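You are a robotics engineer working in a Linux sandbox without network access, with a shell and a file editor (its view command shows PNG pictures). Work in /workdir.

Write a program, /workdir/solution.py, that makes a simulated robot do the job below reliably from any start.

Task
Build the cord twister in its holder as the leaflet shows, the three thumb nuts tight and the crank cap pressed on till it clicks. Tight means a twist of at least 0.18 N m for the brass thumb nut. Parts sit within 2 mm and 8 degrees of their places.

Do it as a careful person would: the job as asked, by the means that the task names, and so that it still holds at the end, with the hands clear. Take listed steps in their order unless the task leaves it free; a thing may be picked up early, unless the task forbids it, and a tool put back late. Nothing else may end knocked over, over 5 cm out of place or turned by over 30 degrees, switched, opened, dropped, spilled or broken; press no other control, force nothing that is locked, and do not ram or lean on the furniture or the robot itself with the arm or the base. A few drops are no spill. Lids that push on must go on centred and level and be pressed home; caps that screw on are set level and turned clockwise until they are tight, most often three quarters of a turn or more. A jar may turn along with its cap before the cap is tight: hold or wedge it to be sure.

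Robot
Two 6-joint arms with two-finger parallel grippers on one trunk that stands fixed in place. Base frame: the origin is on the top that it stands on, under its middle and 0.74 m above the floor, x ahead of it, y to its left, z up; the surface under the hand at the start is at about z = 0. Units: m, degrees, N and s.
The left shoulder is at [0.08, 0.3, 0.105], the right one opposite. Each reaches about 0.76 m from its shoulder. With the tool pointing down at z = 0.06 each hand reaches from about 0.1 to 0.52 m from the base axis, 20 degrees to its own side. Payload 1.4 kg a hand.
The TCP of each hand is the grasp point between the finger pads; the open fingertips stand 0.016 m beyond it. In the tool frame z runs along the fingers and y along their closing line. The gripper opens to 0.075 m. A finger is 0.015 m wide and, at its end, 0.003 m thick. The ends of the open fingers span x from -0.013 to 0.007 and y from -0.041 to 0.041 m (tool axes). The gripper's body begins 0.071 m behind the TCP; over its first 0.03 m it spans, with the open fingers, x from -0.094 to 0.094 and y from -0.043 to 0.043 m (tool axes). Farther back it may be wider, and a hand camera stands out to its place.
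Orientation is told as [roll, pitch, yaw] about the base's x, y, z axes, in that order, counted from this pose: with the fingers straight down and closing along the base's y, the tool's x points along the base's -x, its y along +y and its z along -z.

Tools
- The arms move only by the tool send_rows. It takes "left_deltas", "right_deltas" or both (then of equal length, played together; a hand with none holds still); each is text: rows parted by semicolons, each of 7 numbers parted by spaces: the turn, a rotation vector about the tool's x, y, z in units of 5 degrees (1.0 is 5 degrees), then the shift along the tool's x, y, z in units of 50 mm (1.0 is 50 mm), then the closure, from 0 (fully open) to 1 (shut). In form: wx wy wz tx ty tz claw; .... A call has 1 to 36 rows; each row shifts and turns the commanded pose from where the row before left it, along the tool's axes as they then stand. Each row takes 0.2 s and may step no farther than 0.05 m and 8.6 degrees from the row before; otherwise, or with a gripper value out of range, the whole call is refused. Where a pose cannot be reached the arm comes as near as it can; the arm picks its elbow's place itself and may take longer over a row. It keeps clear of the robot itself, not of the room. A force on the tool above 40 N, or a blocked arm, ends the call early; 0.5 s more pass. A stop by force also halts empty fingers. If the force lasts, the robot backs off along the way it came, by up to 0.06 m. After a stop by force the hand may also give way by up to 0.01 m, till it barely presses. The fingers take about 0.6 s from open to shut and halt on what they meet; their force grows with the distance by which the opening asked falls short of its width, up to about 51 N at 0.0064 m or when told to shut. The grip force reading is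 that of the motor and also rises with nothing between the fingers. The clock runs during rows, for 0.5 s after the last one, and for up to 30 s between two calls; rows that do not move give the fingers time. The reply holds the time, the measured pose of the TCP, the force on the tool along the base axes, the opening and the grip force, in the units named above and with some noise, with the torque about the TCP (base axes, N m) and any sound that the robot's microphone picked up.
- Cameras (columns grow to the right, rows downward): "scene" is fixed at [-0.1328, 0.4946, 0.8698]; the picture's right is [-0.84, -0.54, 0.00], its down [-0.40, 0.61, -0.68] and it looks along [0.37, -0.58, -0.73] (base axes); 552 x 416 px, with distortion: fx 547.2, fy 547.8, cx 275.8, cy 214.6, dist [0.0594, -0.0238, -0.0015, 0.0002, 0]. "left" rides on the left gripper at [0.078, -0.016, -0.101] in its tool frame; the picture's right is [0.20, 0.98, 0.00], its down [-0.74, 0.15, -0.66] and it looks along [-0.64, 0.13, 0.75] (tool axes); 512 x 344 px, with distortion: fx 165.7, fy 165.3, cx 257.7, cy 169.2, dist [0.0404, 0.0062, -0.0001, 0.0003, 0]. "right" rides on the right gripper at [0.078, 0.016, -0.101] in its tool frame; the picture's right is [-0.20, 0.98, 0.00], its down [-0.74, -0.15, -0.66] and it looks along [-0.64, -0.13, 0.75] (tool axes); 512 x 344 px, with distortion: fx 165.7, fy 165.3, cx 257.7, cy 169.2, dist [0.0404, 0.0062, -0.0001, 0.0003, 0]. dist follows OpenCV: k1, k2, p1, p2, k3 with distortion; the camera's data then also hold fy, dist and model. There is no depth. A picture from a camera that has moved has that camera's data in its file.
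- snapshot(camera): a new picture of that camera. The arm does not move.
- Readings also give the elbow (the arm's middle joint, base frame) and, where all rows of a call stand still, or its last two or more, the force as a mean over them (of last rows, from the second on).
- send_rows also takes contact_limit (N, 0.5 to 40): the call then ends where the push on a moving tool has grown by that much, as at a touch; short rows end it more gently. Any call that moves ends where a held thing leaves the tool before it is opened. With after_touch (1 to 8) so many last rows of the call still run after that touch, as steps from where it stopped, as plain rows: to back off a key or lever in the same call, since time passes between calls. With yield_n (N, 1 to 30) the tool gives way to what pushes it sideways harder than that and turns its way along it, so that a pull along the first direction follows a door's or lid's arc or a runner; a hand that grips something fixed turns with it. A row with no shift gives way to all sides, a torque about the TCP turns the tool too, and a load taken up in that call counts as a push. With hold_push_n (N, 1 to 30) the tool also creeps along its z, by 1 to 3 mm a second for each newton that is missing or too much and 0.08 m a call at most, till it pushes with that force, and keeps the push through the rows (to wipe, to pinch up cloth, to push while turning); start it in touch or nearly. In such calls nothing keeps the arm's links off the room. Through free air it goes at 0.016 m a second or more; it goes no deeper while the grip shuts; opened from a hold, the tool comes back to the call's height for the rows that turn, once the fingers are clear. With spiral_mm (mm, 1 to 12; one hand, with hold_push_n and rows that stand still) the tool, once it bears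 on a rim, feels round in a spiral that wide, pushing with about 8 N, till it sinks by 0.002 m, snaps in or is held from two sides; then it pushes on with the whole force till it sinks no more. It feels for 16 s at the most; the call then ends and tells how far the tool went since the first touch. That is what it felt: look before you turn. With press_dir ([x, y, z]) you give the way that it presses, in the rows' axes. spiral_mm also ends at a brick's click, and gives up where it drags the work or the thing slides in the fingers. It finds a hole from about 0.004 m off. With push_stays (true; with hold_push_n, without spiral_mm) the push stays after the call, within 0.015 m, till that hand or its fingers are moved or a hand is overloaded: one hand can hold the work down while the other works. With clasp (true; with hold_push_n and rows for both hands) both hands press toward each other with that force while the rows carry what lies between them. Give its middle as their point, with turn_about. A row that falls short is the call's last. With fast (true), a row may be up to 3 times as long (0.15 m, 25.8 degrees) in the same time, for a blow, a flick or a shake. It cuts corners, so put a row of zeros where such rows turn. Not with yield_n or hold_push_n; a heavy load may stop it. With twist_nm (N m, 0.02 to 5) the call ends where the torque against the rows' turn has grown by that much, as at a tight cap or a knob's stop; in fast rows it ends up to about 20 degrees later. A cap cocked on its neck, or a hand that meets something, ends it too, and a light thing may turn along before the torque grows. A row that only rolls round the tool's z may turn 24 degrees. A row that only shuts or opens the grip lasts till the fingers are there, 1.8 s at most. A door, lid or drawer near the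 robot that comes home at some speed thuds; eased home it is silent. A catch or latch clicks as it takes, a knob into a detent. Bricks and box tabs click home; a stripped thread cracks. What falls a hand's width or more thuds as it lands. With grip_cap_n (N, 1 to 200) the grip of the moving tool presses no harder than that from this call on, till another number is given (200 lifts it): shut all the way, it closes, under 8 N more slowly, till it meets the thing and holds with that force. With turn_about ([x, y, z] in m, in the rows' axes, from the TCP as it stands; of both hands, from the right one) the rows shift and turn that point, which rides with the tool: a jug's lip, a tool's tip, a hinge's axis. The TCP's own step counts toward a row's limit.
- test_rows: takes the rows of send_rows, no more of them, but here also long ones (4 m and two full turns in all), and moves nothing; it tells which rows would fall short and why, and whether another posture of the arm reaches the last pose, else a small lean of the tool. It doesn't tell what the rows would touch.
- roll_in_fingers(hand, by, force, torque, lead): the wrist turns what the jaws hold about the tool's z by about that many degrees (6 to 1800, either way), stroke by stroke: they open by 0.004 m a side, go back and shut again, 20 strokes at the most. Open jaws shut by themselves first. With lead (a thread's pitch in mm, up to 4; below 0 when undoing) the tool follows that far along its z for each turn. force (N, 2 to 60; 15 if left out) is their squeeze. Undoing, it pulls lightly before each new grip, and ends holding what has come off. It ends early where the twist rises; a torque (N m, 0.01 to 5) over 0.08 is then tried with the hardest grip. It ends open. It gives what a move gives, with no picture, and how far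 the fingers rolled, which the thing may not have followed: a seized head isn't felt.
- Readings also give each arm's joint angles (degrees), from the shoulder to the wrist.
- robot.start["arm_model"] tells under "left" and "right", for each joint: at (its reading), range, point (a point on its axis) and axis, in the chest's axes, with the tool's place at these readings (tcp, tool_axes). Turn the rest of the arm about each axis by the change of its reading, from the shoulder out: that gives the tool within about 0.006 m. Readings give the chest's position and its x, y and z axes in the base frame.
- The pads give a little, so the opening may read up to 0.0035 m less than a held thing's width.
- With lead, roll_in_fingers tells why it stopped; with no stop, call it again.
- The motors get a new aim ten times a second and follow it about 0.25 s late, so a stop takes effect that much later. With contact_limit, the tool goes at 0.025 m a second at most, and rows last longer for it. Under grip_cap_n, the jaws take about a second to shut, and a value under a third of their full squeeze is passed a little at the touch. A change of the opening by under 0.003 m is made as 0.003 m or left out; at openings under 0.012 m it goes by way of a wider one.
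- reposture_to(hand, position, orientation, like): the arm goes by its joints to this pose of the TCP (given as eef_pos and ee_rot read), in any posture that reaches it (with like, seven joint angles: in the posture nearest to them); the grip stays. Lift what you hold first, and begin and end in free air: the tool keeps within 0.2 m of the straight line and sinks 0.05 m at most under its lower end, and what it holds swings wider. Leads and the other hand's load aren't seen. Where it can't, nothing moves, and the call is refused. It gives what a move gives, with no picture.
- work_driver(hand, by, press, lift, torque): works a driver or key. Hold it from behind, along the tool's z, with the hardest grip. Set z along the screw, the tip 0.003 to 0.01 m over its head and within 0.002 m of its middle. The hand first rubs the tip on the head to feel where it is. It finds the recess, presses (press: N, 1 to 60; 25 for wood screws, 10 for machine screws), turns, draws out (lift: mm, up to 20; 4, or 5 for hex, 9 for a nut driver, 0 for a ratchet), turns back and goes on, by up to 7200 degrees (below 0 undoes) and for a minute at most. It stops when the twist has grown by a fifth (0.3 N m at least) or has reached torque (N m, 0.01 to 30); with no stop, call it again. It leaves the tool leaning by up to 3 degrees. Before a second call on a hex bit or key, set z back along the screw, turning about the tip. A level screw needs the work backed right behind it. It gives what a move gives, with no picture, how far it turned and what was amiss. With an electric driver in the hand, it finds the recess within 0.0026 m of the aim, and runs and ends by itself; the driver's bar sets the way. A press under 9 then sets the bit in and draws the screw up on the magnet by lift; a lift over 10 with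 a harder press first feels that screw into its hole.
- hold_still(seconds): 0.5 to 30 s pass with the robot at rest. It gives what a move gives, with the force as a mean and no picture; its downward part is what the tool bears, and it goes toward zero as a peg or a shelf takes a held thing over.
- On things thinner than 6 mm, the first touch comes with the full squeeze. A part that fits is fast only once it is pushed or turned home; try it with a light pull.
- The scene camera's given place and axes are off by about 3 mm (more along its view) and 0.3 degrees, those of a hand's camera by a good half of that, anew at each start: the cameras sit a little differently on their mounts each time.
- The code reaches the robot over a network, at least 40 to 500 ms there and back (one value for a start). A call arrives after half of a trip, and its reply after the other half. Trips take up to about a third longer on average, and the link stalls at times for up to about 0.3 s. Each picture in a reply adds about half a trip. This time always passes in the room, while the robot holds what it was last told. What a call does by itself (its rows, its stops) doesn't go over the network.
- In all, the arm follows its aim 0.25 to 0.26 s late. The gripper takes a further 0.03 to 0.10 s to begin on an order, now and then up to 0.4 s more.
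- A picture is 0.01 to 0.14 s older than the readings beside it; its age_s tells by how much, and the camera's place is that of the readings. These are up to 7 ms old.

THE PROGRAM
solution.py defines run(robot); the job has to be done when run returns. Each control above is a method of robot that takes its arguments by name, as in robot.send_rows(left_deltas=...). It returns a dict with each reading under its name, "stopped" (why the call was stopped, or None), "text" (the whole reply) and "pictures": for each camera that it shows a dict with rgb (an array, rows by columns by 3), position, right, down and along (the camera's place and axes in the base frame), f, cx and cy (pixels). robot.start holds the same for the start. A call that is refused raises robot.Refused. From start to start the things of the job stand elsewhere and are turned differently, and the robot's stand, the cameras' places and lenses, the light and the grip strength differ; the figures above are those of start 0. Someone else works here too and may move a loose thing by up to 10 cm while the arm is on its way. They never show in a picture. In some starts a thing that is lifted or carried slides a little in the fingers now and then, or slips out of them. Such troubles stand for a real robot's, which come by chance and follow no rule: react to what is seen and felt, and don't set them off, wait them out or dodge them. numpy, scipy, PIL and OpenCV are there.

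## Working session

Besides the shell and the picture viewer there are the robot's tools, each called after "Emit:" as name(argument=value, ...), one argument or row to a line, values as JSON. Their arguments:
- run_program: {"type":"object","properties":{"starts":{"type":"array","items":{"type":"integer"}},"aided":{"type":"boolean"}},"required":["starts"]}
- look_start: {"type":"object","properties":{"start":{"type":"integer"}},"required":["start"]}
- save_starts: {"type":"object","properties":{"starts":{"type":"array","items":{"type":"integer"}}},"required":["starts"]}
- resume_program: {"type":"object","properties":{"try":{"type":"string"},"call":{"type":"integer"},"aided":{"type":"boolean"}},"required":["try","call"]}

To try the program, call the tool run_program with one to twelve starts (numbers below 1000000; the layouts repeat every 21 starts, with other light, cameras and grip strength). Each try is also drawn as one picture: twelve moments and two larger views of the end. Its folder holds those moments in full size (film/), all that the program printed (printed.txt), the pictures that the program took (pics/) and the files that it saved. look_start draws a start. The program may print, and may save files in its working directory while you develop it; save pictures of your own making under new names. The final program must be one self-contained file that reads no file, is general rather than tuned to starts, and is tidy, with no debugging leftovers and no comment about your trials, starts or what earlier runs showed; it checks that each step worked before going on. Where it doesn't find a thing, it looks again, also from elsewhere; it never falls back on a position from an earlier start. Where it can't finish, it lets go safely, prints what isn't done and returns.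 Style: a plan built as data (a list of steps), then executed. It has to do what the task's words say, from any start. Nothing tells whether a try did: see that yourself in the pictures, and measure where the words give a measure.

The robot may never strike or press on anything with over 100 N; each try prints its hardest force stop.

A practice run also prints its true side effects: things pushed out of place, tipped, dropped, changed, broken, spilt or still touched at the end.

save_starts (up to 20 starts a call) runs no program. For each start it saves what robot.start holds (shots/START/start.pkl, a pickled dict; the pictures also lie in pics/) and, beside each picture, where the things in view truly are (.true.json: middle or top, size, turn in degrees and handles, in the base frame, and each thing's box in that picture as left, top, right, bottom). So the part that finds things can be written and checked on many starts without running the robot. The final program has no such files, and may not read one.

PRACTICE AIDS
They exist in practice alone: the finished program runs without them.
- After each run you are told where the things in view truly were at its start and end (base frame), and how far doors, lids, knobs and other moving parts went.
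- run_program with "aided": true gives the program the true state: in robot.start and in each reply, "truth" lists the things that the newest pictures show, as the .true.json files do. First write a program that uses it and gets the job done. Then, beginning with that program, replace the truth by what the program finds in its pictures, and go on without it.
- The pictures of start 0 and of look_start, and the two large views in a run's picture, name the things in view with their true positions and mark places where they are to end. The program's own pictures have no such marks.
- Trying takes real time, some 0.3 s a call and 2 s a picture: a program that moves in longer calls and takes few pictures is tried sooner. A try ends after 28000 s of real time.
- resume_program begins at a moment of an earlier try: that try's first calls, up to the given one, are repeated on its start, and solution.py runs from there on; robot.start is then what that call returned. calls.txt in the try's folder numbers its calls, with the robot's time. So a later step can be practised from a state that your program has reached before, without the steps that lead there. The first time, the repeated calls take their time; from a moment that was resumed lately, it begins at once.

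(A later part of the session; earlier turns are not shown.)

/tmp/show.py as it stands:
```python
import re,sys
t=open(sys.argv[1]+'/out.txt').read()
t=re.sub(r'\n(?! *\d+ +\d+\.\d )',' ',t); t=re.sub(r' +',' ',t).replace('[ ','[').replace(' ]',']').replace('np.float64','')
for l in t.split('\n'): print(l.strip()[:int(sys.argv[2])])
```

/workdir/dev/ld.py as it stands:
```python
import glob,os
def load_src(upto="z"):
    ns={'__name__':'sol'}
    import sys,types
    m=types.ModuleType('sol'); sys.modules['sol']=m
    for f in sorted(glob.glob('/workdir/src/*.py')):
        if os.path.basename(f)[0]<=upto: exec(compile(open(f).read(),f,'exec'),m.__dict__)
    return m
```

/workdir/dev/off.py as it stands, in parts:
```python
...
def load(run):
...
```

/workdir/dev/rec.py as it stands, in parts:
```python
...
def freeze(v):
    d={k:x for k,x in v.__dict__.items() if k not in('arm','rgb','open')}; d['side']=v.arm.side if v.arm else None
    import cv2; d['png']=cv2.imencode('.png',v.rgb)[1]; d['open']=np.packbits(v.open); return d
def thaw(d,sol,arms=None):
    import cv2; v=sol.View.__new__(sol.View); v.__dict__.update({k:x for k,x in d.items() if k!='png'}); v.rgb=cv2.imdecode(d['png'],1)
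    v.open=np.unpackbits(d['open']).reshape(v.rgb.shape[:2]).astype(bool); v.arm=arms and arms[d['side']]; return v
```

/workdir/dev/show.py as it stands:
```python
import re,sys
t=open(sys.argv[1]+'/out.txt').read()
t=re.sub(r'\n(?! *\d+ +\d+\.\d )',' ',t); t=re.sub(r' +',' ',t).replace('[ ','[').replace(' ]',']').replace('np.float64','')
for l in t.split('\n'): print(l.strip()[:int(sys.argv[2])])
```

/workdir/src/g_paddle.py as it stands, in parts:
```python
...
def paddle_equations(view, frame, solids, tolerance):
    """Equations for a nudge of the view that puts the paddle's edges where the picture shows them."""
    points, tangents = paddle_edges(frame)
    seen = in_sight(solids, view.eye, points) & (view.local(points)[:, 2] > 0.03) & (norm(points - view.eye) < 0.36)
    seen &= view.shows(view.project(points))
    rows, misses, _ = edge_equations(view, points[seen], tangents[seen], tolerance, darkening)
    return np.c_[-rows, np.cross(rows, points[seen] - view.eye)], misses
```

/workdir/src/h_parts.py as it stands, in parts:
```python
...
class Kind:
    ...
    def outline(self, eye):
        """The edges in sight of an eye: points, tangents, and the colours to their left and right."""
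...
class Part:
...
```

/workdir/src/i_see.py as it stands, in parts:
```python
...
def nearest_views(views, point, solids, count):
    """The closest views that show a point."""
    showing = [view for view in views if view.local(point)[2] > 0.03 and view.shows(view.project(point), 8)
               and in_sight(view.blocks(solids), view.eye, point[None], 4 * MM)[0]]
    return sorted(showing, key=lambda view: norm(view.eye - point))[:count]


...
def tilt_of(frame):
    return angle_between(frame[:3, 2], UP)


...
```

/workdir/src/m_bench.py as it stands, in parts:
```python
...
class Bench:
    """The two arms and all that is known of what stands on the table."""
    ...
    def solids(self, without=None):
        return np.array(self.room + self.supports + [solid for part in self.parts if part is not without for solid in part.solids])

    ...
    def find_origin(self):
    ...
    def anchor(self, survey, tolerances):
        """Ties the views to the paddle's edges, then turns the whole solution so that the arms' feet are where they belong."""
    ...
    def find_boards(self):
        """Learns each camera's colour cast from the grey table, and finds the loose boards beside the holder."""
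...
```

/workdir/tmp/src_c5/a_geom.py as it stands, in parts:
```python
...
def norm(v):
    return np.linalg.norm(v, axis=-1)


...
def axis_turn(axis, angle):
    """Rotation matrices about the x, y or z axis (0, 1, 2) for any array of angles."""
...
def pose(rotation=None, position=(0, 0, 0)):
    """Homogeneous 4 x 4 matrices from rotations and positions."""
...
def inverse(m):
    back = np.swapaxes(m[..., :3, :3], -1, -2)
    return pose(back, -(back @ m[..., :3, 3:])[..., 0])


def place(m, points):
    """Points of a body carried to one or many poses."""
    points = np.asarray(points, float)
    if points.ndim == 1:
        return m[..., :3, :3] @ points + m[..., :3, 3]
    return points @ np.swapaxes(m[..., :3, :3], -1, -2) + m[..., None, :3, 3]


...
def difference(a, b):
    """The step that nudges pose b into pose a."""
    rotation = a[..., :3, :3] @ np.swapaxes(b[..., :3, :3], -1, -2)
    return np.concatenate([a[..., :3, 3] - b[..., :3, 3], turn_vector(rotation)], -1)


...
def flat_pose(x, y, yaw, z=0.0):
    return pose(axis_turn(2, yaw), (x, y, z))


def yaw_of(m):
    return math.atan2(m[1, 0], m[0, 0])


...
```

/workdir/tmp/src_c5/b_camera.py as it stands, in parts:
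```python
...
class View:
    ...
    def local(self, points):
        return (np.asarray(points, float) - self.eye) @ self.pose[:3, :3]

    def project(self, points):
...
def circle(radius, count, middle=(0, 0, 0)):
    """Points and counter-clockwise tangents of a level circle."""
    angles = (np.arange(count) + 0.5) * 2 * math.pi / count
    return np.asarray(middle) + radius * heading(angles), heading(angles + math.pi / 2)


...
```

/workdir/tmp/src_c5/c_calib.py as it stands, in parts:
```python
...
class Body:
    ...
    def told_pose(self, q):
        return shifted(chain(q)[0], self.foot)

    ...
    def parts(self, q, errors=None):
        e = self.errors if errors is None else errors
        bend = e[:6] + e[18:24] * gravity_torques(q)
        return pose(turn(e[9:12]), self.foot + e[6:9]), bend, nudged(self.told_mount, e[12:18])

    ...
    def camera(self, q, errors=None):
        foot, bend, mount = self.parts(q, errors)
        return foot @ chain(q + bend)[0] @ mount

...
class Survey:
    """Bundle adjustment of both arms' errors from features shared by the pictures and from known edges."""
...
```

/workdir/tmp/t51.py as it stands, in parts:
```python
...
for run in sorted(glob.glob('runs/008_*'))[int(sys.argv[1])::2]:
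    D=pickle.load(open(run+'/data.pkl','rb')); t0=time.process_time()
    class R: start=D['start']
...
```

```bash
cd /workdir; cat > tmp/t52.py <<'E'
import sys;sys.path.insert(0,'dev')
import ld;sol=ld.load_src();from sol import *
from rec import *
np.set_printoptions(precision=2,suppress=True,linewidth=200)
U=np.r_[[DEG]*6,[MM]*3,[DEG]*3,[MM]*3,[DEG]*3,[DEG]*6]
for run in sys.argv[1:]:
    D=pickle.load(open('runs/'+run+'/data.pkl','rb'))
    class R: start=D['start']
    b=Bench(R); A={a.side:a for a in b.arms}; V=[thaw(d,sol,A) for d in D['views']]
    old=[v.pose for v in V]
    for v in V: v.pose=v.arm.camera(v.q); v.arm_solids=np.zeros((0,16)); v.__dict__.pop('white',None)
    b.views=V[:24]; b.find_origin(); b.views=V
    def rep(tag,n):
        M=b.origin@inverse(D['paddle']); d=np.array([difference(v.pose,M@o) for v,o in zip(V[:n],old)])
        print(tag,b.origin[:3,3]/MM,yaw_of(b.origin)/DEG,'old',D['paddle'][:3,3]/MM,yaw_of(D['paddle'])/DEG,'dpos',norm(d[:,:3]).max()/MM,'drot',norm(d[:,3:]).max()/DEG)
    rep('first',24)
    for v in V[24:]: v.pose=v.arm.camera(v.q)
    S=Survey(b.arms,b.views); b.anchor(S,(2,1.5,1,.7,.6,.5,.4)); rep('second',99)
    for a in b.arms: print(a.errors/U); print(D['errors'][a.side]/U)
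    print([round(len(paddle_equations(v,b.origin,PADDLE.solids(b.origin),.5)[1]) and float(np.sqrt(np.mean(paddle_equations(v,b.origin,PADDLE.solids(b.origin),.5)[1]**2))),2) for v in V[24:]])
E
export OMP_NUM_THREADS=1 OPENBLAS_NUM_THREADS=1; python tmp/t52.py 008_start11 008_start9 008_start2
```

```text
first [344.94 -47.59   0.  ] 2.8290296006842435 old [353. -53.   0.] 4.0 dpos 24.439845590823154 drot 1.4961600119377811
second [338.03 -48.18   0.  ] 1.6032827686372375 old [353. -53.   0.] 4.0 dpos 0.8351695519590844 drot 0.07666467499904162
[ 0.63  0.41 -1.41  2.32  1.53 -2.28  0.    0.32 -6.1   0.36 -1.11  0.2  -2.68  0.11  4.98 -0.03  0.07 -0.    0.    0.07  0.07 -0.16 -0.25  0.22]
[  0.97   0.45  -1.49   2.38   1.52  -2.25  25.17 -15.49  -6.17   0.4   -1.07   2.17  -2.65   0.09   5.01  -0.04   0.07  -0.     0.     0.07   0.07  -0.16  -0.27   0.19]
[ 1.16 -1.18 -0.09  4.96 -2.4   0.36  0.   -0.32 -7.47  0.08 -0.41  1.38  0.89 -1.4   1.43  0.04 -0.05  0.    0.    0.07  0.08  0.29  0.77  0.04]
[  1.51  -1.19  -0.07   4.95  -2.41   0.36   0.86 -16.87  -7.36   0.1   -0.39   3.39   0.88  -1.4    1.41   0.04  -0.05   0.     0.     0.07   0.08   0.29   0.76   0.1 ]
[0.35, 0.42, 0.32, 0.32, 0.35, 0.33, 0.36, 0.28, 0.3, 0.4]
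first [346.51 -47.44   0.  ] 2.064034279913097 old [347. -53.   0.] 0.0 dpos 6.29913317667931 drot 1.2861126229801412
second [346.26 -46.8    0.  ] 1.8471752421012813 old [347. -53.   0.] 0.0 dpos 0.16597245266069272 drot 0.022338697931990042
[ 0.73 -0.34  0.44 -2.54 -1.22 -1.79 -0.   -0.04  1.28  0.27 -0.86  1.42 -2.26 -0.75  2.82 -0.01  0.02  0.    0.    0.07  0.07  0.32  0.45  0.39]
[ 0.1  -0.34  0.45 -2.55 -1.22 -1.8  -7.2   3.06  1.33  0.25 -0.86  0.22 -2.26 -0.75  2.82 -0.01  0.02  0.    0.    0.07  0.07  0.32  0.46  0.41]
[ 0.44  0.28  0.33  2.22  1.1   0.31 -0.    0.04 -1.75  0.2  -1.26  0.78  1.25  0.58 -3.22 -0.07 -0.05 -0.    0.    0.04  0.05  0.36  1.17  0.3 ]
[-0.19  0.29  0.32  2.22  1.1   0.31 11.98  2.82 -1.82  0.17 -1.27 -0.42  1.24  0.57 -3.22 -0.07 -0.05 -0.    0.    0.04  0.05  0.36  1.16  0.29]
[0.25, 0.3, 0.29, 0.41, 0.3, 0.33, 0.42, 0.4, 0.41, 0.45]
first [336.94 -51.06   0.  ] 1.0029497376211294 old [338. -56.   0.] -4.0 dpos 4.087468981090725 drot 0.43006605760171424
second [336.53 -49.3    0.  ] 1.0156800447135894 old [338. -56.   0.] -4.0 dpos 0.3123400159256437 drot 0.02474211314741823
[ 0.3  -0.47  0.43  0.63 -0.12 -2.97  0.    0.08 -1.05  0.04 -0.88  0.68 -1.99 -0.7   2.52 -0.07  0.02  0.    0.    0.06  0.08  0.42  0.6  -0.25]
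[ -1.23  -0.47   0.47   0.59  -0.13  -2.98 -19.22  18.34  -0.95  -0.02  -0.89  -2.77  -1.98  -0.7    2.48  -0.07   0.02   0.     0.     0.06   0.08   0.4    0.61  -0.25]
[ 0.6   0.16  0.36  3.48 -2.21 -1.45  0.   -0.08 -2.84  0.22 -1.12  1.37 -1.47  0.2   3.93 -0.01 -0.06  0.    0.    0.04  0.07  0.23  0.95  0.26]
[-0.93  0.16  0.34  3.5  -2.21 -1.46 32.88 15.98 -2.94  0.16 -1.14 -2.09 -1.47  0.19  3.89 -0.01 -0.06  0.    0.    0.04  0.07  0.23  0.93  0.24]
[0.33, 0.3, 0.33, 0.35, 0.38, 0.31, 0.34, 0.33, 0.34, 0.35]
```

```bash
cd /workdir; cat > dev/off2.py <<'E'
"offline benches from saved surveys"
import sys,os,glob;sys.path.insert(0,'/workdir/dev')
import ld;sol=ld.load_src();from sol import *
from rec import *
np.set_printoptions(precision=2,suppress=True,linewidth=200)
U6=np.array([MM]*3+[DEG]*3)
NAMES=('brass bush','pinion spindle','spacer','drive gear','gear cover','twister crank','brass thumb nut','crank cap'); KIND=dict(zip(NAMES,(BUSH,PINION,SPACER,DRIVE,COVER,CRANK,NUT,CAP)))
def zoom(v,k,box=None,gamma=1):
    x0,y0,x1,y1=box or (0,0,*v.size)
    M=np.array([[k,0,-k*x0],[0,k,-k*y0]],float); im=cv2.warpAffine(v.rgb[...,::-1],M,(int((x1-x0)*k),int((y1-y0)*k)),flags=cv2.INTER_CUBIC)
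    if gamma!=1: im=(255*(im/255.)**gamma).astype(np.uint8)
    def dots(P,c=(0,255,0),r=0):
        for p in (v.project(P)-[x0,y0])*k: cv2.circle(im,(int(round(p[0])),int(round(p[1]))),r,c,-1)
    return im,dots
def around(v,p,size,out=300,gamma=1):
    c=v.project(p); h=size/2*v.focal[0]/v.local(p)[2]
    return zoom(v,(out+.01)/(2*h),(c[0]-h,c[1]-h,c[0]+h,c[1]+h),gamma)
def sheet(ims,n,path='/workdir/tmp/a.png'):
    ims=list(ims); ims+=[0*ims[0]]*(-len(ims)%n); cv2.imwrite(path,np.vstack([np.hstack(ims[i:i+n]) for i in range(0,len(ims),n)]))
def draw(v,kind,F,size=None,out=200,gamma=.7,more=()):
    im,d=around(v,place(F,kind.middle),size or 2.6*kind.size+.006,out,gamma); P,T,s=kind.outline(place(inverse(F),v.eye)); d(place(F,P))
    for k,G in more: d(place(G,k.outline(place(inverse(G),v.eye))[0]),(0,0,255))
    return im
def true_frame(origin): return origin@inverse(flat_pose(.348,round((origin[1,3]+.005)/.05)*.05-.005,0))
def truth_frame(kind,t,M):
    R=axis_turn(2,np.radians(t['yaw']))@axis_turn(0,np.radians(t['tilt'])); P=kind.points; c=(P.min(0)+P.max(0))/2
    F=M@pose(R,np.array(t['centre'])-R@c)
    return F@flat_pose(0,0,90*DEG) if kind is COVER else F
def true_parts(truth,M): return [Part(KIND[t['name']],truth_frame(KIND[t['name']],t,M)) for t in truth if t['name'] in KIND and 'centre' in t]
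def dump(b,path):
    pickle.dump(dict(start=b.start,errors=[a.errors for a in b.arms],tint=[a.tint for a in b.arms],origin=b.origin,rack=b.rack,room=b.room,supports=b.supports,
        views=[freeze(v) for v in b.views],parts=[(p.kind.name,p.frame,p.score,p.seated,p.inspected) for p in b.parts],truth=b.truth),open(path,'wb'))
def undump(path,robot=None,views=True):
    D=pickle.load(open(path,'rb'))
    class R: start=D['start']
    b=Bench(R); A={a.side:a for a in b.arms}; b.start=D['start']; K={k.name:k for k in KINDS+(PADDLE,)}
    for a,e,t in zip(b.arms,D['errors'],D['tint']): a.errors=e; a.tint=t; a.q=PARKED[a.side]; a.command=a.told_pose(a.q)
    b.origin,b.rack,b.room,b.supports,b.truth=(D[k] for k in('origin','rack','room','supports','truth')); b.views=[thaw(d,sol,A) for d in D['views']] if views else []
    b.parts=[Part(K[n],*r) for n,*r in D['parts']]; b.paddle=b.parts[0]; b.M=true_frame(b.origin); return b
def convert(run):
    D=pickle.load(open('/workdir/runs/'+run+'/data.pkl','rb'))
    class R: start=D['start']
    b=Bench(R); A={a.side:a for a in b.arms}; V=[thaw(d,sol,A) for d in D['views']]; b.start={k:v for k,v in D['start'].items() if k!='pictures'}
    for v in V: v.pose=v.arm.camera(v.q); v.arm_solids=np.zeros((0,16)); v.__dict__.pop('white',None)
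    b.views=V[:24]; b.find_origin(); b.views=V
    for v in V[24:]: v.pose=v.arm.camera(v.q)
    b.anchor(Survey(b.arms,b.views),(2,1.5,1,.7,.6,.5,.4)); b.find_boards()
    b.truth=list({(t['name'],tuple(np.round(np.array(t['centre'])/.003))):t for v in V for t in getattr(v,'truth',None) or [] if 'centre' in t}.values())
    dump(b,'/workdir/tmp/bench_%s.pkl'%run.split('start')[1])
E
export OMP_NUM_THREADS=1 OPENBLAS_NUM_THREADS=1; (python -c "
import sys;sys.path.insert(0,'dev');from off2 import *
for r in sorted(glob.glob('runs/008_*'))[::2]: convert(r[5:])" &  python -c "
import sys;sys.path.insert(0,'dev');from off2 import *
for r in sorted(glob.glob('runs/008_*'))[1::2]: convert(r[5:])"; wait)
cat > tmp/t53.py <<'E'
import sys;sys.path.insert(0,'dev')
from off2 import *
b=undump('tmp/bench_11.pkl'); ims=[]
for p in true_parts(b.truth,b.M):
    if p.kind in (PINION,DRIVE):
        print(p.kind.name,place(inverse(b.origin),p.heart)/MM,tilt_of(p.frame)/DEG)
        for v in nearest_views(b.views,p.heart,b.solids(),5): ims.append(draw(v,p.kind,p.frame))
sheet(ims,5)
print([(t['name'],t['centre'],t['yaw'],t['tilt']) for t in b.truth if t['name'] not in KIND])
E
python tmp/t53.py
```

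```text
pinion spindle [-232.58  232.08   14.  ] 90.0
pinion spindle [151.09 142.19  14.84] 80.0
pinion spindle [134.35 -50.4   14.77] 73.0
drive gear [211.   293.05  21.84] 0.0Traceback (most recent call last):
  File "/workdir/tmp/t53.py", line 9, in <module>
    print([(t['name'],t['centre'],t['yaw'],t['tilt']) for t in b.truth if t['name'] not in KIND])
                                  ~^^^^^^^
KeyError: 'yaw'
```

View /workdir/tmp/a.png

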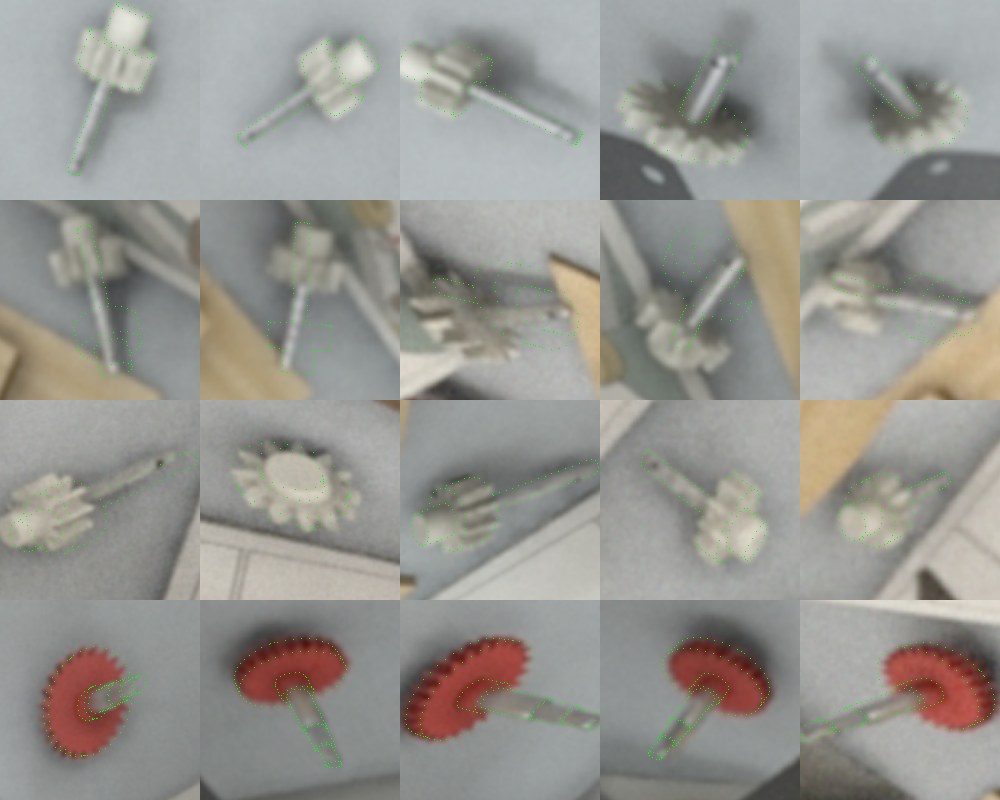

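```bash
cd /workdir; ls runs/037_start2 runs/038_start2; ls tmp/*.py | tail -30; ls tmp/*s[0-9]*.py 2>/dev/null; cat solution.py; ls runs
```

```text
runs/037_start2:
calls.txt
cmds.pkl
film
film.png
out.txt
pics
pics.pkl
printed.txt
s6.pkl
s6a.pkl
s7a.pkl
shots.png
solution.py

runs/038_start2:
calls.txt
cmds.pkl
film
film.png
out.txt
pics
pics.pkl
printed.txt
shots.png
solution.py
tmp/t31.py
tmp/t32.py
tmp/t33.py
tmp/t34.py
tmp/t35.py
tmp/t36.py
tmp/t37.py
tmp/t4.py
tmp/t40.py
tmp/t41.py
tmp/t42.py
tmp/t43.py
tmp/t44.py
tmp/t45.py
tmp/t46.py
tmp/t47.py
tmp/t48.py
tmp/t49.py
tmp/t5.py
tmp/t50.py
tmp/t51.py
tmp/t52.py
tmp/t53.py
tmp/t6.py
tmp/t7.py
tmp/t8.py
tmp/t9.py
tmp/v1.py
tmp/v2.py
tmp/v3.py
import sys;sys.path.insert(0,'/workdir/dev')
from exp import *
@main
def run(robot,B):
    b=begin(robot,B,'008_start2','037_start2/s7a.pkl'); log=b.r.log; p=of(b,CAP)[0]; m=resume_move(b,p); a=m.arm
    ok=peck(b,m,9,n=5); tr(b,'crank cap'); m.at=np.zeros(2)
    for f in (2,4,6,9,12,16,20,25):
        w=sink(b,m,f,3 if f<5 else 0); tr(b,'crank cap','twister crank')
        if 'click' in a.reply['text']: break
    a.glide(a.tool); release(b,m); after(b,m); b.park(a); b.r.snapshot(camera='scene'); tr(b,'crank cap','twister crank','drive gear')
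002_start20
003_start2
004_start2
004_start5
004_start8
005_start2
005_start23
005_start26
005_start29
005_start5
005_start8
006_start8
007_start0
007_start1
007_start3
007_start4
007_start6
007_start7
008_start10
008_start11
008_start12
008_start13
008_start14
008_start2
008_start3
008_start9
009_start10
009_start13
009_start2
010_start2
011_start2
012_start2
013_start2
014_start2
015_start2
016_start2
017_start2
018_start2
019_start2
020_start2
021_start2
022_start2
023_start2
024_start2
025_start2
026_start2
027_start2
028_start2
029_start2
030_start2
031_start2
032_start2
033_start2
034_start2
035_start2
036_start2
037_start2
038_start2
```

```bash
cd /workdir; for r in 029 030 031 032 033 035; do echo == $r; python dev/show.py runs/${r}_start2 170 | tail -14; done
```

```text
== 029
2 391.8 ph 4.5 [-0.17 -0.51 16.56 0.26 -0.08 0.27]
4 395.0 sink 1.5 9 0 [-0.8 1.01 6.03 0.97 0.25 0.06] [-1.7 0.7 0.6] 0.0
4 395.0 truth [('indle', [329, -87, 58], 164.0, 0), ('indle', [330, -23, 58], 116.0, 0), ('indle', [384, -55, 59], -19.0, 0), (' gear', [347, -55, 98], -131.0, 1)]
6 397.0 sink 2 0 0 [-0.27 0.28 -0.81 0.61 -0. 0.07] [-1.1 0.3 2.1] 0.01
8 399.0 sink 4 0 0 [-0.28 0.23 -0.91 0.67 0.01 -0.02] [1.1 -0.6 3.] 0.03
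12 403.5 after [0.4 -0.07 -0.86 0.17 -0.65 -0.] 0.76
12 403.5 truth [('indle', [329, -87, 59], 158.0, 0), ('indle', [330, -24, 59], 118.0, 0), ('indle', [384, -55, 59], -19.0, 0), (' gear', [347, -56, 91], -130.0, 0)]
14 408.0 truth [(' gear', [347, -56, 91], -130.0, 0)]
14 408.0 STATE s3 call 14
== 030
61 500.7 MOVE gear cover right 0.7 grip 22 [1.57 -0. 23.9] leans 7 7 camx -0.1 [338. -56. 87.]
63 504.6 refit gear cover [0.1 1.72 -0.3 0.07 -0.06 -0.05] 0.69
69 510.5 grip [1.14 -0.31 0.44 -0.17 -0.01 -0.01] open 20.7 54.1 after [1.48 0.36 0.52 -0.18 -0.15 0.07]
72 515.4 inhand reg [1.09 -0.2 0.31] fit [-0.57 0.18 0.15 -0.02 -0.2 0.53] 0.62 sd [0.12 0.1 0.2]
72 515.4 sag [-0.77 -0.78 -0.31 -0.11 0.17 -0.35] [-2.3 -1.4 -3.3]
74 516.7 56 [-1.41 -0.78 53.33 -0.3 0.52 -0.24] [-0.1 0.75 1.57]
74 516.7 truth [(' gear', [347, -56, 91], -130.0, 0), ('cover', [346, -56, 150], -90.0, 1)]
76 518.0 56 [-1.4 -0.81 53.32 -0.29 0.53 -0.2] [0.88 1.32 3.44]
76 518.0 truth [(' gear', [347, -56, 91], -130.0, 0), ('cover', [346, -56, 150], -90.0, 1)]
78 519.2 52 [-0.03 0.03 52.51 -0.17 0.28 -0.13] [0.9 1.29 3.09]
78 519.2 truth [(' gear', [347, -56, 91], -130.0, 0), ('cover', [348, -55, 149], -89.0, 1)]
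80 520.5 52 [0.1 -0.01 52.41 -0.13 0.42 -0.09] [0.83 1.3 2.8]
80 520.5 truth [(' gear', [347, -56, 91], -130.0, 0), ('cover', [348, -55, 149], -89.0, 1)]
80 520.5 STATE s4b call 80
== 031
16 532.6 z 26 [-0.38 0.46 24.93 -0.28 0.69 0.03] [1.2 0.5 -0.5] [(91, -130.0, 0), (122, -90.0, 1)]
18 534.0 z 22 [-0.56 0.27 21.28 -0.29 0.67 0.04] [1.3 1.1 1.1] [(91, -130.0, 0), (118, -90.0, 1)]
20 535.4 z 19 [-0.37 0.26 16.74 -0.3 0.65 -0.01] [1.9 2.3 0.6] [(91, -130.0, 0), (114, -90.0, 1)]
22 536.9 z 16 [-0.26 0.02 14.74 -0.24 0.63 0.1] [0.5 2.1 -0.4] [(91, -130.0, 0), (112, -90.0, 1)]
24 538.3 z 13 [-0.25 0.07 11.6 -0.21 0.53 0.08] [0.9 1.2 0.3] [(91, -130.0, 0), (108, -90.0, 1)]
26 539.7 z 10 [0.1 0.19 9.4 -0.18 0.54 0.1] [1.7 1.3 0.] [(91, -130.0, 0), (106, -90.0, 1)]
28 541.1 z 6 [0.19 0.06 2.92 -0.22 0.62 0.08] [2.1 1. -0.1] [(91, -130.0, 0), (100, -90.0, 1)]
30 542.5 z 3 [0.14 0.04 0.9 -0.12 0.46 0.08] [2.5 2.3 0.2] [(91, -130.0, 0), (98, -90.0, 1)]
32 543.9 z 0 [0.39 0.21 -0.04 -0.14 0.49 0.06] [2.5 1.6 2.8] [(91, -130.0, 0), (97, -90.0, 1)]
32 543.9 STATE s4c call 32
32 543.9 [2.38 -1.35 2.]
34 545.7 sink 3 0 0 [0.3 0.18 -0.36 0.04 0.28 0.13] [-0.9 -0.4 1.] 0.01
39 553.5 truth [(' gear', [347, -56, 91], -130.0, 0), ('cover', [348, -55, 96], -90.0, 0)]
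39 553.5 STATE s5 call 39
== 032
0 0.0 [(0.0), (0.0), (14.999999999999996)]
0 0.0 MOVE brass thumb nut right 5.6 grip 26 [-7. -0. 21.12] leans 29 29 camx 0.5 [286.13 -52.37 92.]
0 0.0 range 125 165
2 561.6 refit brass thumb nut [-0.71 0.56 0.06 -0.01 -0. 0.] 0.94
8 567.6 grip [-0.03 -0.14 -0.62 -0.36 0.26 0.25] open 24.2 54.0 after [0.12 0.63 -0.53 -0.36 0.16 0.35]
10 572.8 ! send_rows {} None ['right hand out of reach, approached as far as the arm can: row 15 (row 15: joint 4 at its end (1 is at the shoulder); short by 0.009 m and 
== 033
33 604.5 STATE s5b call 33
35 606.7 sink 1 14 0 [-0.03 -0.63 14.39 -0.37 0.39 0.15] [-0.7 -0.2 -0.2] 0.02
35 606.7 [([295, -55, 112], 71.0, 1)]
37 608.7 sink 3 14 0 [-0.5 -1.4 9.65 -1.02 0.99 0.18] [-1. -1. -1.4] 0.02
37 608.7 [([295, -55, 107], 71.0, 0)]
39 612.0 sink 3 13 -40 [-1.07 -1.32 7.31 -1.43 1.16 -39.51] [-2.4 -2.2 -1.3] 0.05
39 612.0 [([295, -55, 105], 32.0, 0)]
41 615.2 sink 3 13 -80 [-1.76 -0.48 7. -1.6 1.1 -79.04] [1.4 1.1 0.1] 0.04
41 615.2 [([295, -55, 105], -8.0, 0)]
43 618.6 sink 3 13 -120 [-1.89 0.77 6.9 -1.6 1.25 -119.69] [-0.7 -2.1 -1.6] 0.01
43 618.6 [([295, -55, 105], -48.0, 1)]
45 622.0 sink 3 13 -160 [-0.88 2.24 7.18 -1.86 1.18 -159.71] [-1.5 -1.4 -2.4] 0.02
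45 622.0 [([296, -54, 106], -88.0, 1)]
45 622.0 STATE s5c call 45
== 035
73 853.2 3.0 1.2 0.21 [([296, -55, 99], 49.0, 0)] [([347, -56, 96], -90.0, 0)]
75 854.7 4.5 2.7 0.2 [([296, -55, 99], 48.0, 0)] [([347, -56, 96], -90.0, 0)]
77 856.2 6.0 3.7 0.21 [([296, -55, 99], 47.0, 0)] [([347, -56, 96], -91.0, 0)]
79 857.6 7.5 5.2 0.25 [([296, -55, 99], 45.0, 0)] [([347, -56, 96], -91.0, 0)]
81 859.1 9.0 6.7 0.32 [([296, -55, 99], 44.0, 0)] [([347, -56, 96], -91.0, 0)]
83 860.6 10.5 7.8 0.29 [([296, -55, 99], 43.0, 0)] [([347, -56, 96], -91.0, 0)]
85 862.1 12.0 9.3 0.31 [([296, -55, 99], 41.0, 0)] [([347, -56, 96], -91.0, 0)]
87 863.6 13.5 10.8 0.38 [([296, -55, 99], 40.0, 0)] [([347, -56, 96], -91.0, 0)]
89 865.0 15.0 12.1 0.34 [([296, -55, 99], 38.0, 0)] [([347, -56, 96], -91.0, 0)]
91 866.5 16.5 13.3 0.42 [([296, -55, 99], 37.0, 0)] [([347, -56, 96], -91.0, 0)]
93 867.9 18.0 14.5 0.39 [([296, -55, 99], 36.0, 0)] [([347, -56, 96], -91.0, 0)]
95 869.5 19.5 16.0 0.42 [([296, -55, 99], 35.0, 0)] [([347, -56, 96], -91.0, 0)]
97 871.0 21.0 17.2 0.46 [([296, -55, 99], 33.0, 0)] [([347, -56, 96], -91.0, 0)]
99 872.5 22.5 18.4 0.44 [([296, -55, 99], 32.0, 0)] [([347, -56, 96], -91.0, 0)]
```

```bash
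cd /workdir; for r in 028 029 031 034 035 036 037; do echo == $r; tail -n +4 runs/${r}_start2/solution.py | cut -c1-420; done
```

```text
== 028
def run(robot,B):
    b=begin(robot,B,'008_start2','027_start2/s2c.pkl'); log=b.r.log; p=of(b,DRIVE)[0]; m=resume_move(b,p); a=m.arm; g=m.goal; a.trim=np.array([-.8,-2.7,4.3])*MM; m.at=np.zeros(2)
    for ph in (4.5,3,1.5,0,-1.5,-3):
        m.goal=g@flat_pose(0,0,(ph-7.5)*DEG)
        for k in range(3):
            a.glide(shifted(m.goal@m.hand,14*MM*UP),rest=1); w=where(b,m,True); a.trim+=.7*([0,0,14]-w[:3])*MM
            if norm(w[:2])<.7: break
        log('ph',ph,w); w=sink(b,m,1.5,9,0,1.5); tr(b,'drive gear','pinion spindle')
        if w[2]<7.5: break
    sink(b,m,2,0); sink(b,m,4,0); release(b,m); after(b,m); tr(b,'drive gear','pinion spindle'); b.park(a); b.r.snapshot(camera='scene'); tr(b,'drive gear'); save(b,'s3')
== 029
def run(robot,B):
    b=begin(robot,B,'008_start2','027_start2/s2c.pkl'); log=b.r.log; p=of(b,DRIVE)[0]; m=resume_move(b,p); a=m.arm; g=m.goal; a.trim=np.array([-.8,-2.7,4.3])*MM; m.at=np.zeros(2)
    for ph in (4.5,3,1.5,0,-1.5,-3):
        m.goal=g@flat_pose(0,0,(ph-7.5)*DEG)
        for k in range(3):
            a.glide(shifted(m.goal@m.hand,14*MM*UP),rest=1); w=where(b,m,True); a.trim+=.7*([0,0,14]-w[:3])*MM
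            if norm(w[:2])<.7: break
        log('ph',ph,w); w=sink(b,m,1.5,9,0,1.5); tr(b,'drive gear','pinion spindle')
        if w[2]<7.5: break
    sink(b,m,2,0); sink(b,m,4,0); release(b,m); after(b,m); tr(b,'drive gear','pinion spindle'); b.park(a); b.r.snapshot(camera='scene'); tr(b,'drive gear'); save(b,'s3')
== 031
def run(robot,B):
    b=begin(robot,B,'008_start2','030_start2/s4b.pkl'); log=b.r.log; p=of(b,COVER)[0]; m=resume_move(b,p); a=m.arm; a.trim=np.array([.83,1.3,2])*MM; m.at=np.zeros(2)
    for z in (48,45,42,39,36,33,30,26,22,19,16,13,10,6,3,0):
        a.glide(shifted(m.goal@m.hand,z*MM*UP),stride=2*MM,rest=1); w=where(b,m,True); a.trim=a.trim-.4*w[:3]*(1,1,0)*MM; log('z',z,w,a.force,[(round(t['centre'][2]*1000),t['yaw'],t['tilt']) for t in b.r.truth if t['name'] in('drive gear','gear cover')])
        if w[2]-z>6: break
    keep(b,m,'s4c'); log(a.trim/MM)
    if w[2]<5: sink(b,m,3,0); release(b,m); b.park(a); b.r.snapshot(camera='scene'); tr(b,'drive gear','gear cover'); save(b,'s5')
== 034
def run(robot,B):
    b=begin(robot,B,'008_start2','033_start2/s5b.pkl'); log=b.r.log; p=of(b,NUT)[1]; m=resume_move(b,p); a=m.arm; a.trim=np.array([3.5,1.5,0])*MM; m.at=np.zeros(2)
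    z=sink(b,m,2,10,0,1.5)[2]; z=sink(b,m,2,7,0,1.5)[2]; log(nt(b,m),pad(b)); m.goal=m.goal@flat_pose(0,0,0); a.trim=np.array([1,0,0])*MM
    for k in range(14):
        s=sweep(b,m,0,-180,z,z-.5,2,twist_nm=.12); w=where(b,m,True); z=w[2]; log('stroke',k,s,w,tq(a),nt(b,m),pad(b))
        if s: keep(b,m,'s5d'); break
        a.glide(at_spin(m,-180,z)); a.set_jaws(34*MM); sweep(b,m,-180,0,z,z); a.set_jaws(0,grip_cap_n=12)
== 035
def run(robot,B):
    b=begin(robot,B,'008_start2','033_start2/s5b.pkl'); log=b.r.log; p=of(b,NUT)[1]; m=resume_move(b,p); a=m.arm; a.trim=np.array([1,0,0])*MM; m.at=np.zeros(2); a.command=a.read; z=0
    for k in range(5):
        a.set_jaws(36*MM); a.glide(at_spin(m,-180,z)); sweep(b,m,-180,0,z,z); a.set_jaws(0,grip_cap_n=12); tt=[]
        for s0 in range(0,-180,-12):
            s=sweep(b,m,s0,s0-12,z,z,1,step=4,twist_nm=.15); tt.append('%.1f:%.2f'%(wrap(where(b,m)[5]-s0+12,360),tq(a)))
            if s or tq(a)>.15: break
        w=where(b,m,True); log('stroke',k,s,w,*tt,nt(b,m),pad(b))
        if s or tq(a)>.15: break
    keep(b,m,'s5d'); s0=w[5]; a.set_jaws(0,grip_cap_n=200)
    for k in range(1,16):
        a.glide(at_spin(m,s0-1.5*k,z),rest=2); w=where(b,m,True); log(1.5*k,'%.1f'%wrap(s0-w[5],360),tq(a),nt(b,m),pad(b))
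== 036
def run(robot,B):
    b=begin(robot,B,'008_start2','035_start2/s5d.pkl'); log=b.r.log; p=of(b,NUT)[1]; m=resume_move(b,p); a=m.arm; a.trim=np.array([1,0,0])*MM; m.at=np.zeros(2); z=0; s0=-34.2; a.command=a.aim(at_spin(m,s0-22.5,z))
    for k in range(1,20):
        a.glide(at_spin(m,s0-22.5-4*k,z),rest=1); log(22.5+4*k,'%.1f'%wrap(s0-where(b,m)[5],360),tq(a))
        if 'crack' in a.reply['text']: break
== 037
def run(robot,B):
    b=begin(robot,B,'008_start2','031_start2/s5.pkl'); log=b.r.log; p=of(b,CRANK)[0]
    m=ready_move(b,p,0,28*MM,G=b.paddle@flat_pose(0,0,-90*DEG,.110)[None]); a=m.arm; g=m.goal; m.goal=g@flat_pose(0,0,100*DEG)
    fetch(b,m); hover(b,m,32*MM); inhand(b,m); tr(b,'twister crank','drive gear'); keep(b,m,'s6a')
    if not peck(b,m,21): return
    z=sink(b,m,2,11)[2]; tr(b,'twister crank','drive gear'); m.goal=g; b.shots.append(around(b.pics[-1],place(b.paddle,.12*UP),.1,300)[0])
    for s in range(100,0,-20):
        sweep(b,m,s,s-20,z,z,3,step=3); w=where(b,m,True); log(s-20,w); tr(b,'twister crank','drive gear')
    sink(b,m,2,0); sink(b,m,4,0); release(b,m); after(b,m); tr(b,'twister crank','drive gear'); b.park(a); save(b,'s6')
    p=of(b,CAP)[0]; m=ready_move(b,p,0,16*MM); a=m.arm; fetch(b,m); hover(b,m,20*MM); inhand(b,m); tr(b,'crank cap'); keep(b,m,'s7a')
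```

```bash
cd /workdir; for r in 034 036 037 038; do echo == $r; python dev/show.py runs/${r}_start2 150 | grep -v truth | tail -22; done; cat runs/008_start2/solution.py | head -40 | cut -c1-260
```

```text
== 034
2 608.0 sink 2 10 0 [0.06 -0.89 5.63 -0.81 0.48 0.45] [1.4 0.6 1.6] 0.02
4 609.9 sink 2 7 0 [0.09 -0.97 5.42 -0.51 0.51 0.26] [1. 1. 3.6] -0.04
4 609.9 [([295, -55, 105], 71.0, 0)] [([348, -55, 96], -90.0, 0)]
6 616.5 stroke 0 None [-0.62 1.37 4.91 -0.13 0.71 -179.48] 0.08 [([295, -55, 104], -108.0, 0)] [([347, -55, 96], -90.0, 0)]
12 632.0 stroke 1 None [-0.53 1.31 3.88 0.19 0.76 -178.99] 0.06 [([295, -55, 104], 78.0, 0)] [([347, -55, 96], -90.0, 0)]
18 648.0 stroke 2 None [-0.41 0.89 3.02 -0.32 0.32 -179.3] 0.12 [([295, -55, 103], -100.0, 0)] [([347, -55, 96], -90.0, 0)]
24 665.8 stroke 3 None [-0.89 1.67 2.82 -0.24 0.8 -179.18] 0.04 [([295, -55, 103], 81.0, 0)] [([347, -55, 96], -90.0, 0)]
30 682.4 stroke 4 None [-0.96 1.64 2.72 -0.17 0.6 -178.94] 0.09 [([295, -55, 102], -100.0, 0)] [([347, -55, 96], -90.0, 0)]
36 699.1 stroke 5 None [-0.47 0.98 2.96 -0.32 0.56 -179.18] 0.03 [([295, -55, 102], 81.0, 0)] [([347, -55, 96], -90.0, 0)]
42 716.1 stroke 6 None [-0.22 0.48 3.65 0.39 0.38 -179.39] 0.07 [([295, -55, 101], -99.0, 0)] [([348, -55, 96], -90.0, 0)]
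48 732.6 stroke 7 None [-0.5 0.92 5.47 -0.28 0.21 -179.37] 0.09 [([295, -55, 101], 81.0, 0)] [([347, -55, 96], -90.0, 0)]
54 747.8 stroke 8 None [-0.42 0.9 6.07 0.07 0.01 -179.04] 0.05 [([295, -55, 100], -98.0, 0)] [([348, -55, 96], -90.0, 0)]
60 765.6 stroke 9 None [0.33 -0.39 7.74 0.48 -0.42 -179.31] 0.07 [([295, -55, 100], 83.0, 0)] [([347, -55, 96], -90.0, 0)]
66 782.5 stroke 10 None [-4.39 -3.76 9.34 -0.8 -1.47 -178.99] 0.09 [([295, -55, 100], 82.0, 0)] [([347, -55, 96], -90.0, 0)]
72 798.8 stroke 11 None [-4.84 -3.25 9.42 -1.22 -1.15 -179.19] -0.01 [([295, -55, 100], 82.0, 0)] [([347, -55, 96], -90.0, 0)]
78 814.7 stroke 12 None [-5.36 -2.21 9.53 -1.41 -1.1 -179.1] 0.04 [([295, -55, 100], 81.0, 0)] [([347, -55, 96], -90.0, 0)]
84 831.2 stroke 13 None [-4.9 -2.41 9.56 -1.53 -1.49 -178.95] 0.03 [([295, -55, 100], 81.0, 0)] [([347, -55, 96], -90.0, 0)]
== 036
1 874.0 26.5 22.7 0.52
2 875.0 30.5 26.5 0.55
3 876.0 34.5 30.5 0.54
4 877.2 38.5 35.2 0.45
5 878.4 42.5 40.2 0.3
6 879.6 46.5 44.7 0.25
7 880.8 50.5 48.5 0.25
8 882.0 54.5 51.6 0.36
9 883.2 58.5 55.2 0.56
10 884.4 62.5 58.8 0.54
11 885.6 66.5 62.6 0.48
12 886.8 70.5 67.5 0.42
13 888.0 74.5 72.2 0.4
14 889.2 78.5 76.8 0.21
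15 890.4 82.5 80.6 0.23
16 891.6 86.5 84.0 0.36
17 892.9 90.5 86.8 0.5
18 894.0 94.5 90.8 0.53
19 895.3 98.5 95.5 0.44
== 037
16 580.5 MOVE crank left 3.9 grip 18 [26.78 -0. 7.39] leans 29 29 camx -0.5 [338. -56. 110.]
19 592.4 refit crank [-0.19 0.07 -0.17 0.07 -0.12 0.33] 0.31
23 596.8 grip [-0.44 -0.23 0. -0.17 0.18 -0.37] open 16.8 53.7 after [-0.32 -0.43 0.07 -0.22 0.06 -0.33]
26 601.9 inhand reg [-0.74 -0.21 -0.14] fit [-0.97 -0.09 -0.11 0.05 -0.59 -0.05] 0.42 sd [0.94 0.25 0.57]
26 601.9 STATE s6a call 26
28 603.2 hover [-4.61 -1.7 -3.44 -0.09 0.2 -0.45]
30 606.1 peck 0 [0.1 -0.1 -0.01] [-1.07 1.21 -6.54 1.01 1. -0.33] [-0.3 1.8 -1.3]
32 608.0 sink 2 11 0 [-0.25 0.22 12.5 -0.16 0.16 -0.22] [4.2 -8.4 6.] 0.0
34 610.2 80 [0.48 0.24 12.52 0.21 0.03 80.19]
36 612.5 60 [1.13 -0.07 12.46 0.16 0.13 60.02]
38 614.8 40 [-0.21 0.83 2.18 1.55 0.91 40.04]
40 617.1 20 [0.17 0.8 2.31 1.48 0.59 19.99]
42 619.4 0 [-0.58 0.81 2.66 1.26 0.87 -0.55]
44 621.2 sink 2 0 0 [-0.01 0.27 0.44 0.14 0.27 -0.6] [0.2 -2.9 2.2] 0.02
46 623.3 sink 4 0 0 [-0.24 -0.17 0.35 -0.42 0.1 -0.66] [0.9 -2.3 5.4] -0.01
50 627.3 after [-0.41 0.11 1.34 0.65 -0.09 -0.22] 0.34
51 632.4 STATE s6 call 51
51 632.4 MOVE crank cap right 0.2 grip 16 [-3.18 -0. 20.88] leans 14 14 camx 0.3 [338. -56. 122.]
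53 636.4 refit crank cap [-1.24 0.72 -0.01 0. -0.01 -0.] 0.76
59 642.4 grip [1.09 0.36 0.3 -0.16 -0.08 0.02] open 15.0 54.5 after [1.17 0.06 0.1 -0.16 -0.08 -0.08]
62 649.5 inhand reg [0.28 0.7 0.54] fit [0.72 -0.02 0.97 0. 0.25 0.] 0.17 sd [0.61 0.64 1.7]
62 649.5 STATE s7a call 62
== 038
2 651.2 hover [-1.69 -1.49 -2.46 -0.29 0.23 0.17]
4 654.0 peck 0 [-0.03 -0.16 -0.01] [-1.23 0.05 -0.21 0.08 0.27 0.17] [0.9 0.2 2.6]
6 657.3 peck 1 [0.06 -0.06 -0.18] [-0.4 0.95 -0.24 0.08 0.14 0.28] [2.1 1.8 2.7]
8 660.6 peck 2 [0.29 -0.32 -0.18] [0.27 1.06 -0.43 0.19 0.03 0.43] [-0.2 -0.4 3.9]
10 663.9 peck 3 [0.11 -0.69 -0.22] [0.04 0.24 -0.19 0.26 -0.03 0.48] [0.8 0.9 3.6]
12 667.3 peck 4 [0.24 -0.8 -0.21] [-0.32 -0.82 -4.5 -0.15 0.76 0.25] [0.5 0.9 -0.1]
14 668.9 sink 2 3 0 [0.68 -0.16 1.28 0.09 0.56 0.25] [0.6 0.5 2.5] 0.03
16 670.8 sink 4 3 0 [1.11 -0.41 1.05 0.18 0.33 0.16] [1.2 0.9 4.6] 0.01
18 672.8 sink 6 0 0 [1.23 -0.78 0.79 0.49 0.15 -0.02] [1.1 0.7 5.] 0.0
19 675.0 ! send_rows {} None ['heard: snap']
20 675.0 sink 9 0 0 [1.51 -0.73 -0.27 0.5 0.24 -0.09] [1. -0.8 9.] -0.01
22 677.0 sink 12 0 0 [1.65 -0.74 -0.45 0.51 0.35 -0.03] [0.7 -0.2 11.4] -0.05
24 679.3 sink 16 0 0 [1.67 -0.74 -0.48 0.42 0.43 -0.11] [-0.4 -0.9 14.9] 0.01
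26 681.5 sink 20 0 0 [1.74 -0.75 -0.53 0.35 0.59 -0.13] [0.7 0.3 18.8] -0.02
28 684.0 sink 25 0 0 [1.46 -1.3 -3.26 0.25 0.84 -0.31] [0. -0.7 24.4] 0.07
33 690.9 after [-0.72 -0.54 -1.14 -0.02 0.03 0.] 0.73
import sys;sys.path.insert(0,'/workdir/dev')
from off import *
def run(robot):
    r=Rec(robot); look=Arm.look
    def look2(a): v=look(a); v.truth=r.truth; v.call=r.n; return v
    Arm.look=look2
    b=Bench(r); close=[]
    try:
        m=b.survey(); r.log('paddle',b.paddle[:3,3],np.degrees(yaw_of(b.paddle)),m,time.process_time())
        T={}
        for v in b.views:
            for t in v.truth or []:
                if 'centre' in t and t['name'] in NAMES: T[(t['name'],tuple(np.round(np.array(t['centre'])/.003)))]=t
        M=true_frame(b.paddle); base=b.fixtures[:-2]+[block(b.paddle,(-160,190),(-310,-90),(0,8))]
        sol_=lambda t:post(pose(position=place(M,t['centre'])*[1,1,0]),max(t['size'])*500,(0,t['foot_top_z'][1]*1000))
        for a in b.arms:
            done=[]
            for t in sorted(T.values(),key=lambda t:-t['tilt']):
                p=place(M,t['centre']); under=norm((p-b.paddle[:3,3])[:2])<.085
                if (t['name'] not in done or under) and (p[1]<0.03)==(a.side=='right'):
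                    done.append(t['name']); vs=[]; b.fixtures=base+[sol_(u) for u in T.values()]
                    sight=np.array(base); sol.in_sight_=in_sight
                    sol.in_sight=lambda S,e,P,d: sol.in_sight_(sight,e,P,d)
                    for el in((50,85),(30,50),(12,35)):
                        try: vs.append(b.look_at(a,p,(0.08+max(t['size'])*.6,0.2),el,vs)); vs[-1].target=t
                        except Trouble as e: r.log(t['name'],e)
                    sol.in_sight=sol.in_sight_
                    close+=vs
            b.park(a)
    except Exception: r.log(traceback.format_exc()); print('FAILED')
    pickle.dump(dict(start=robot.start,errors={a.side:a.errors for a in b.arms},paddle=b.paddle,views=[freeze(v) for v in b.views],close=[freeze(v) for v in close],calls=r.calls),open('data.pkl','wb'))
    r.log('end',time.process_time())
```

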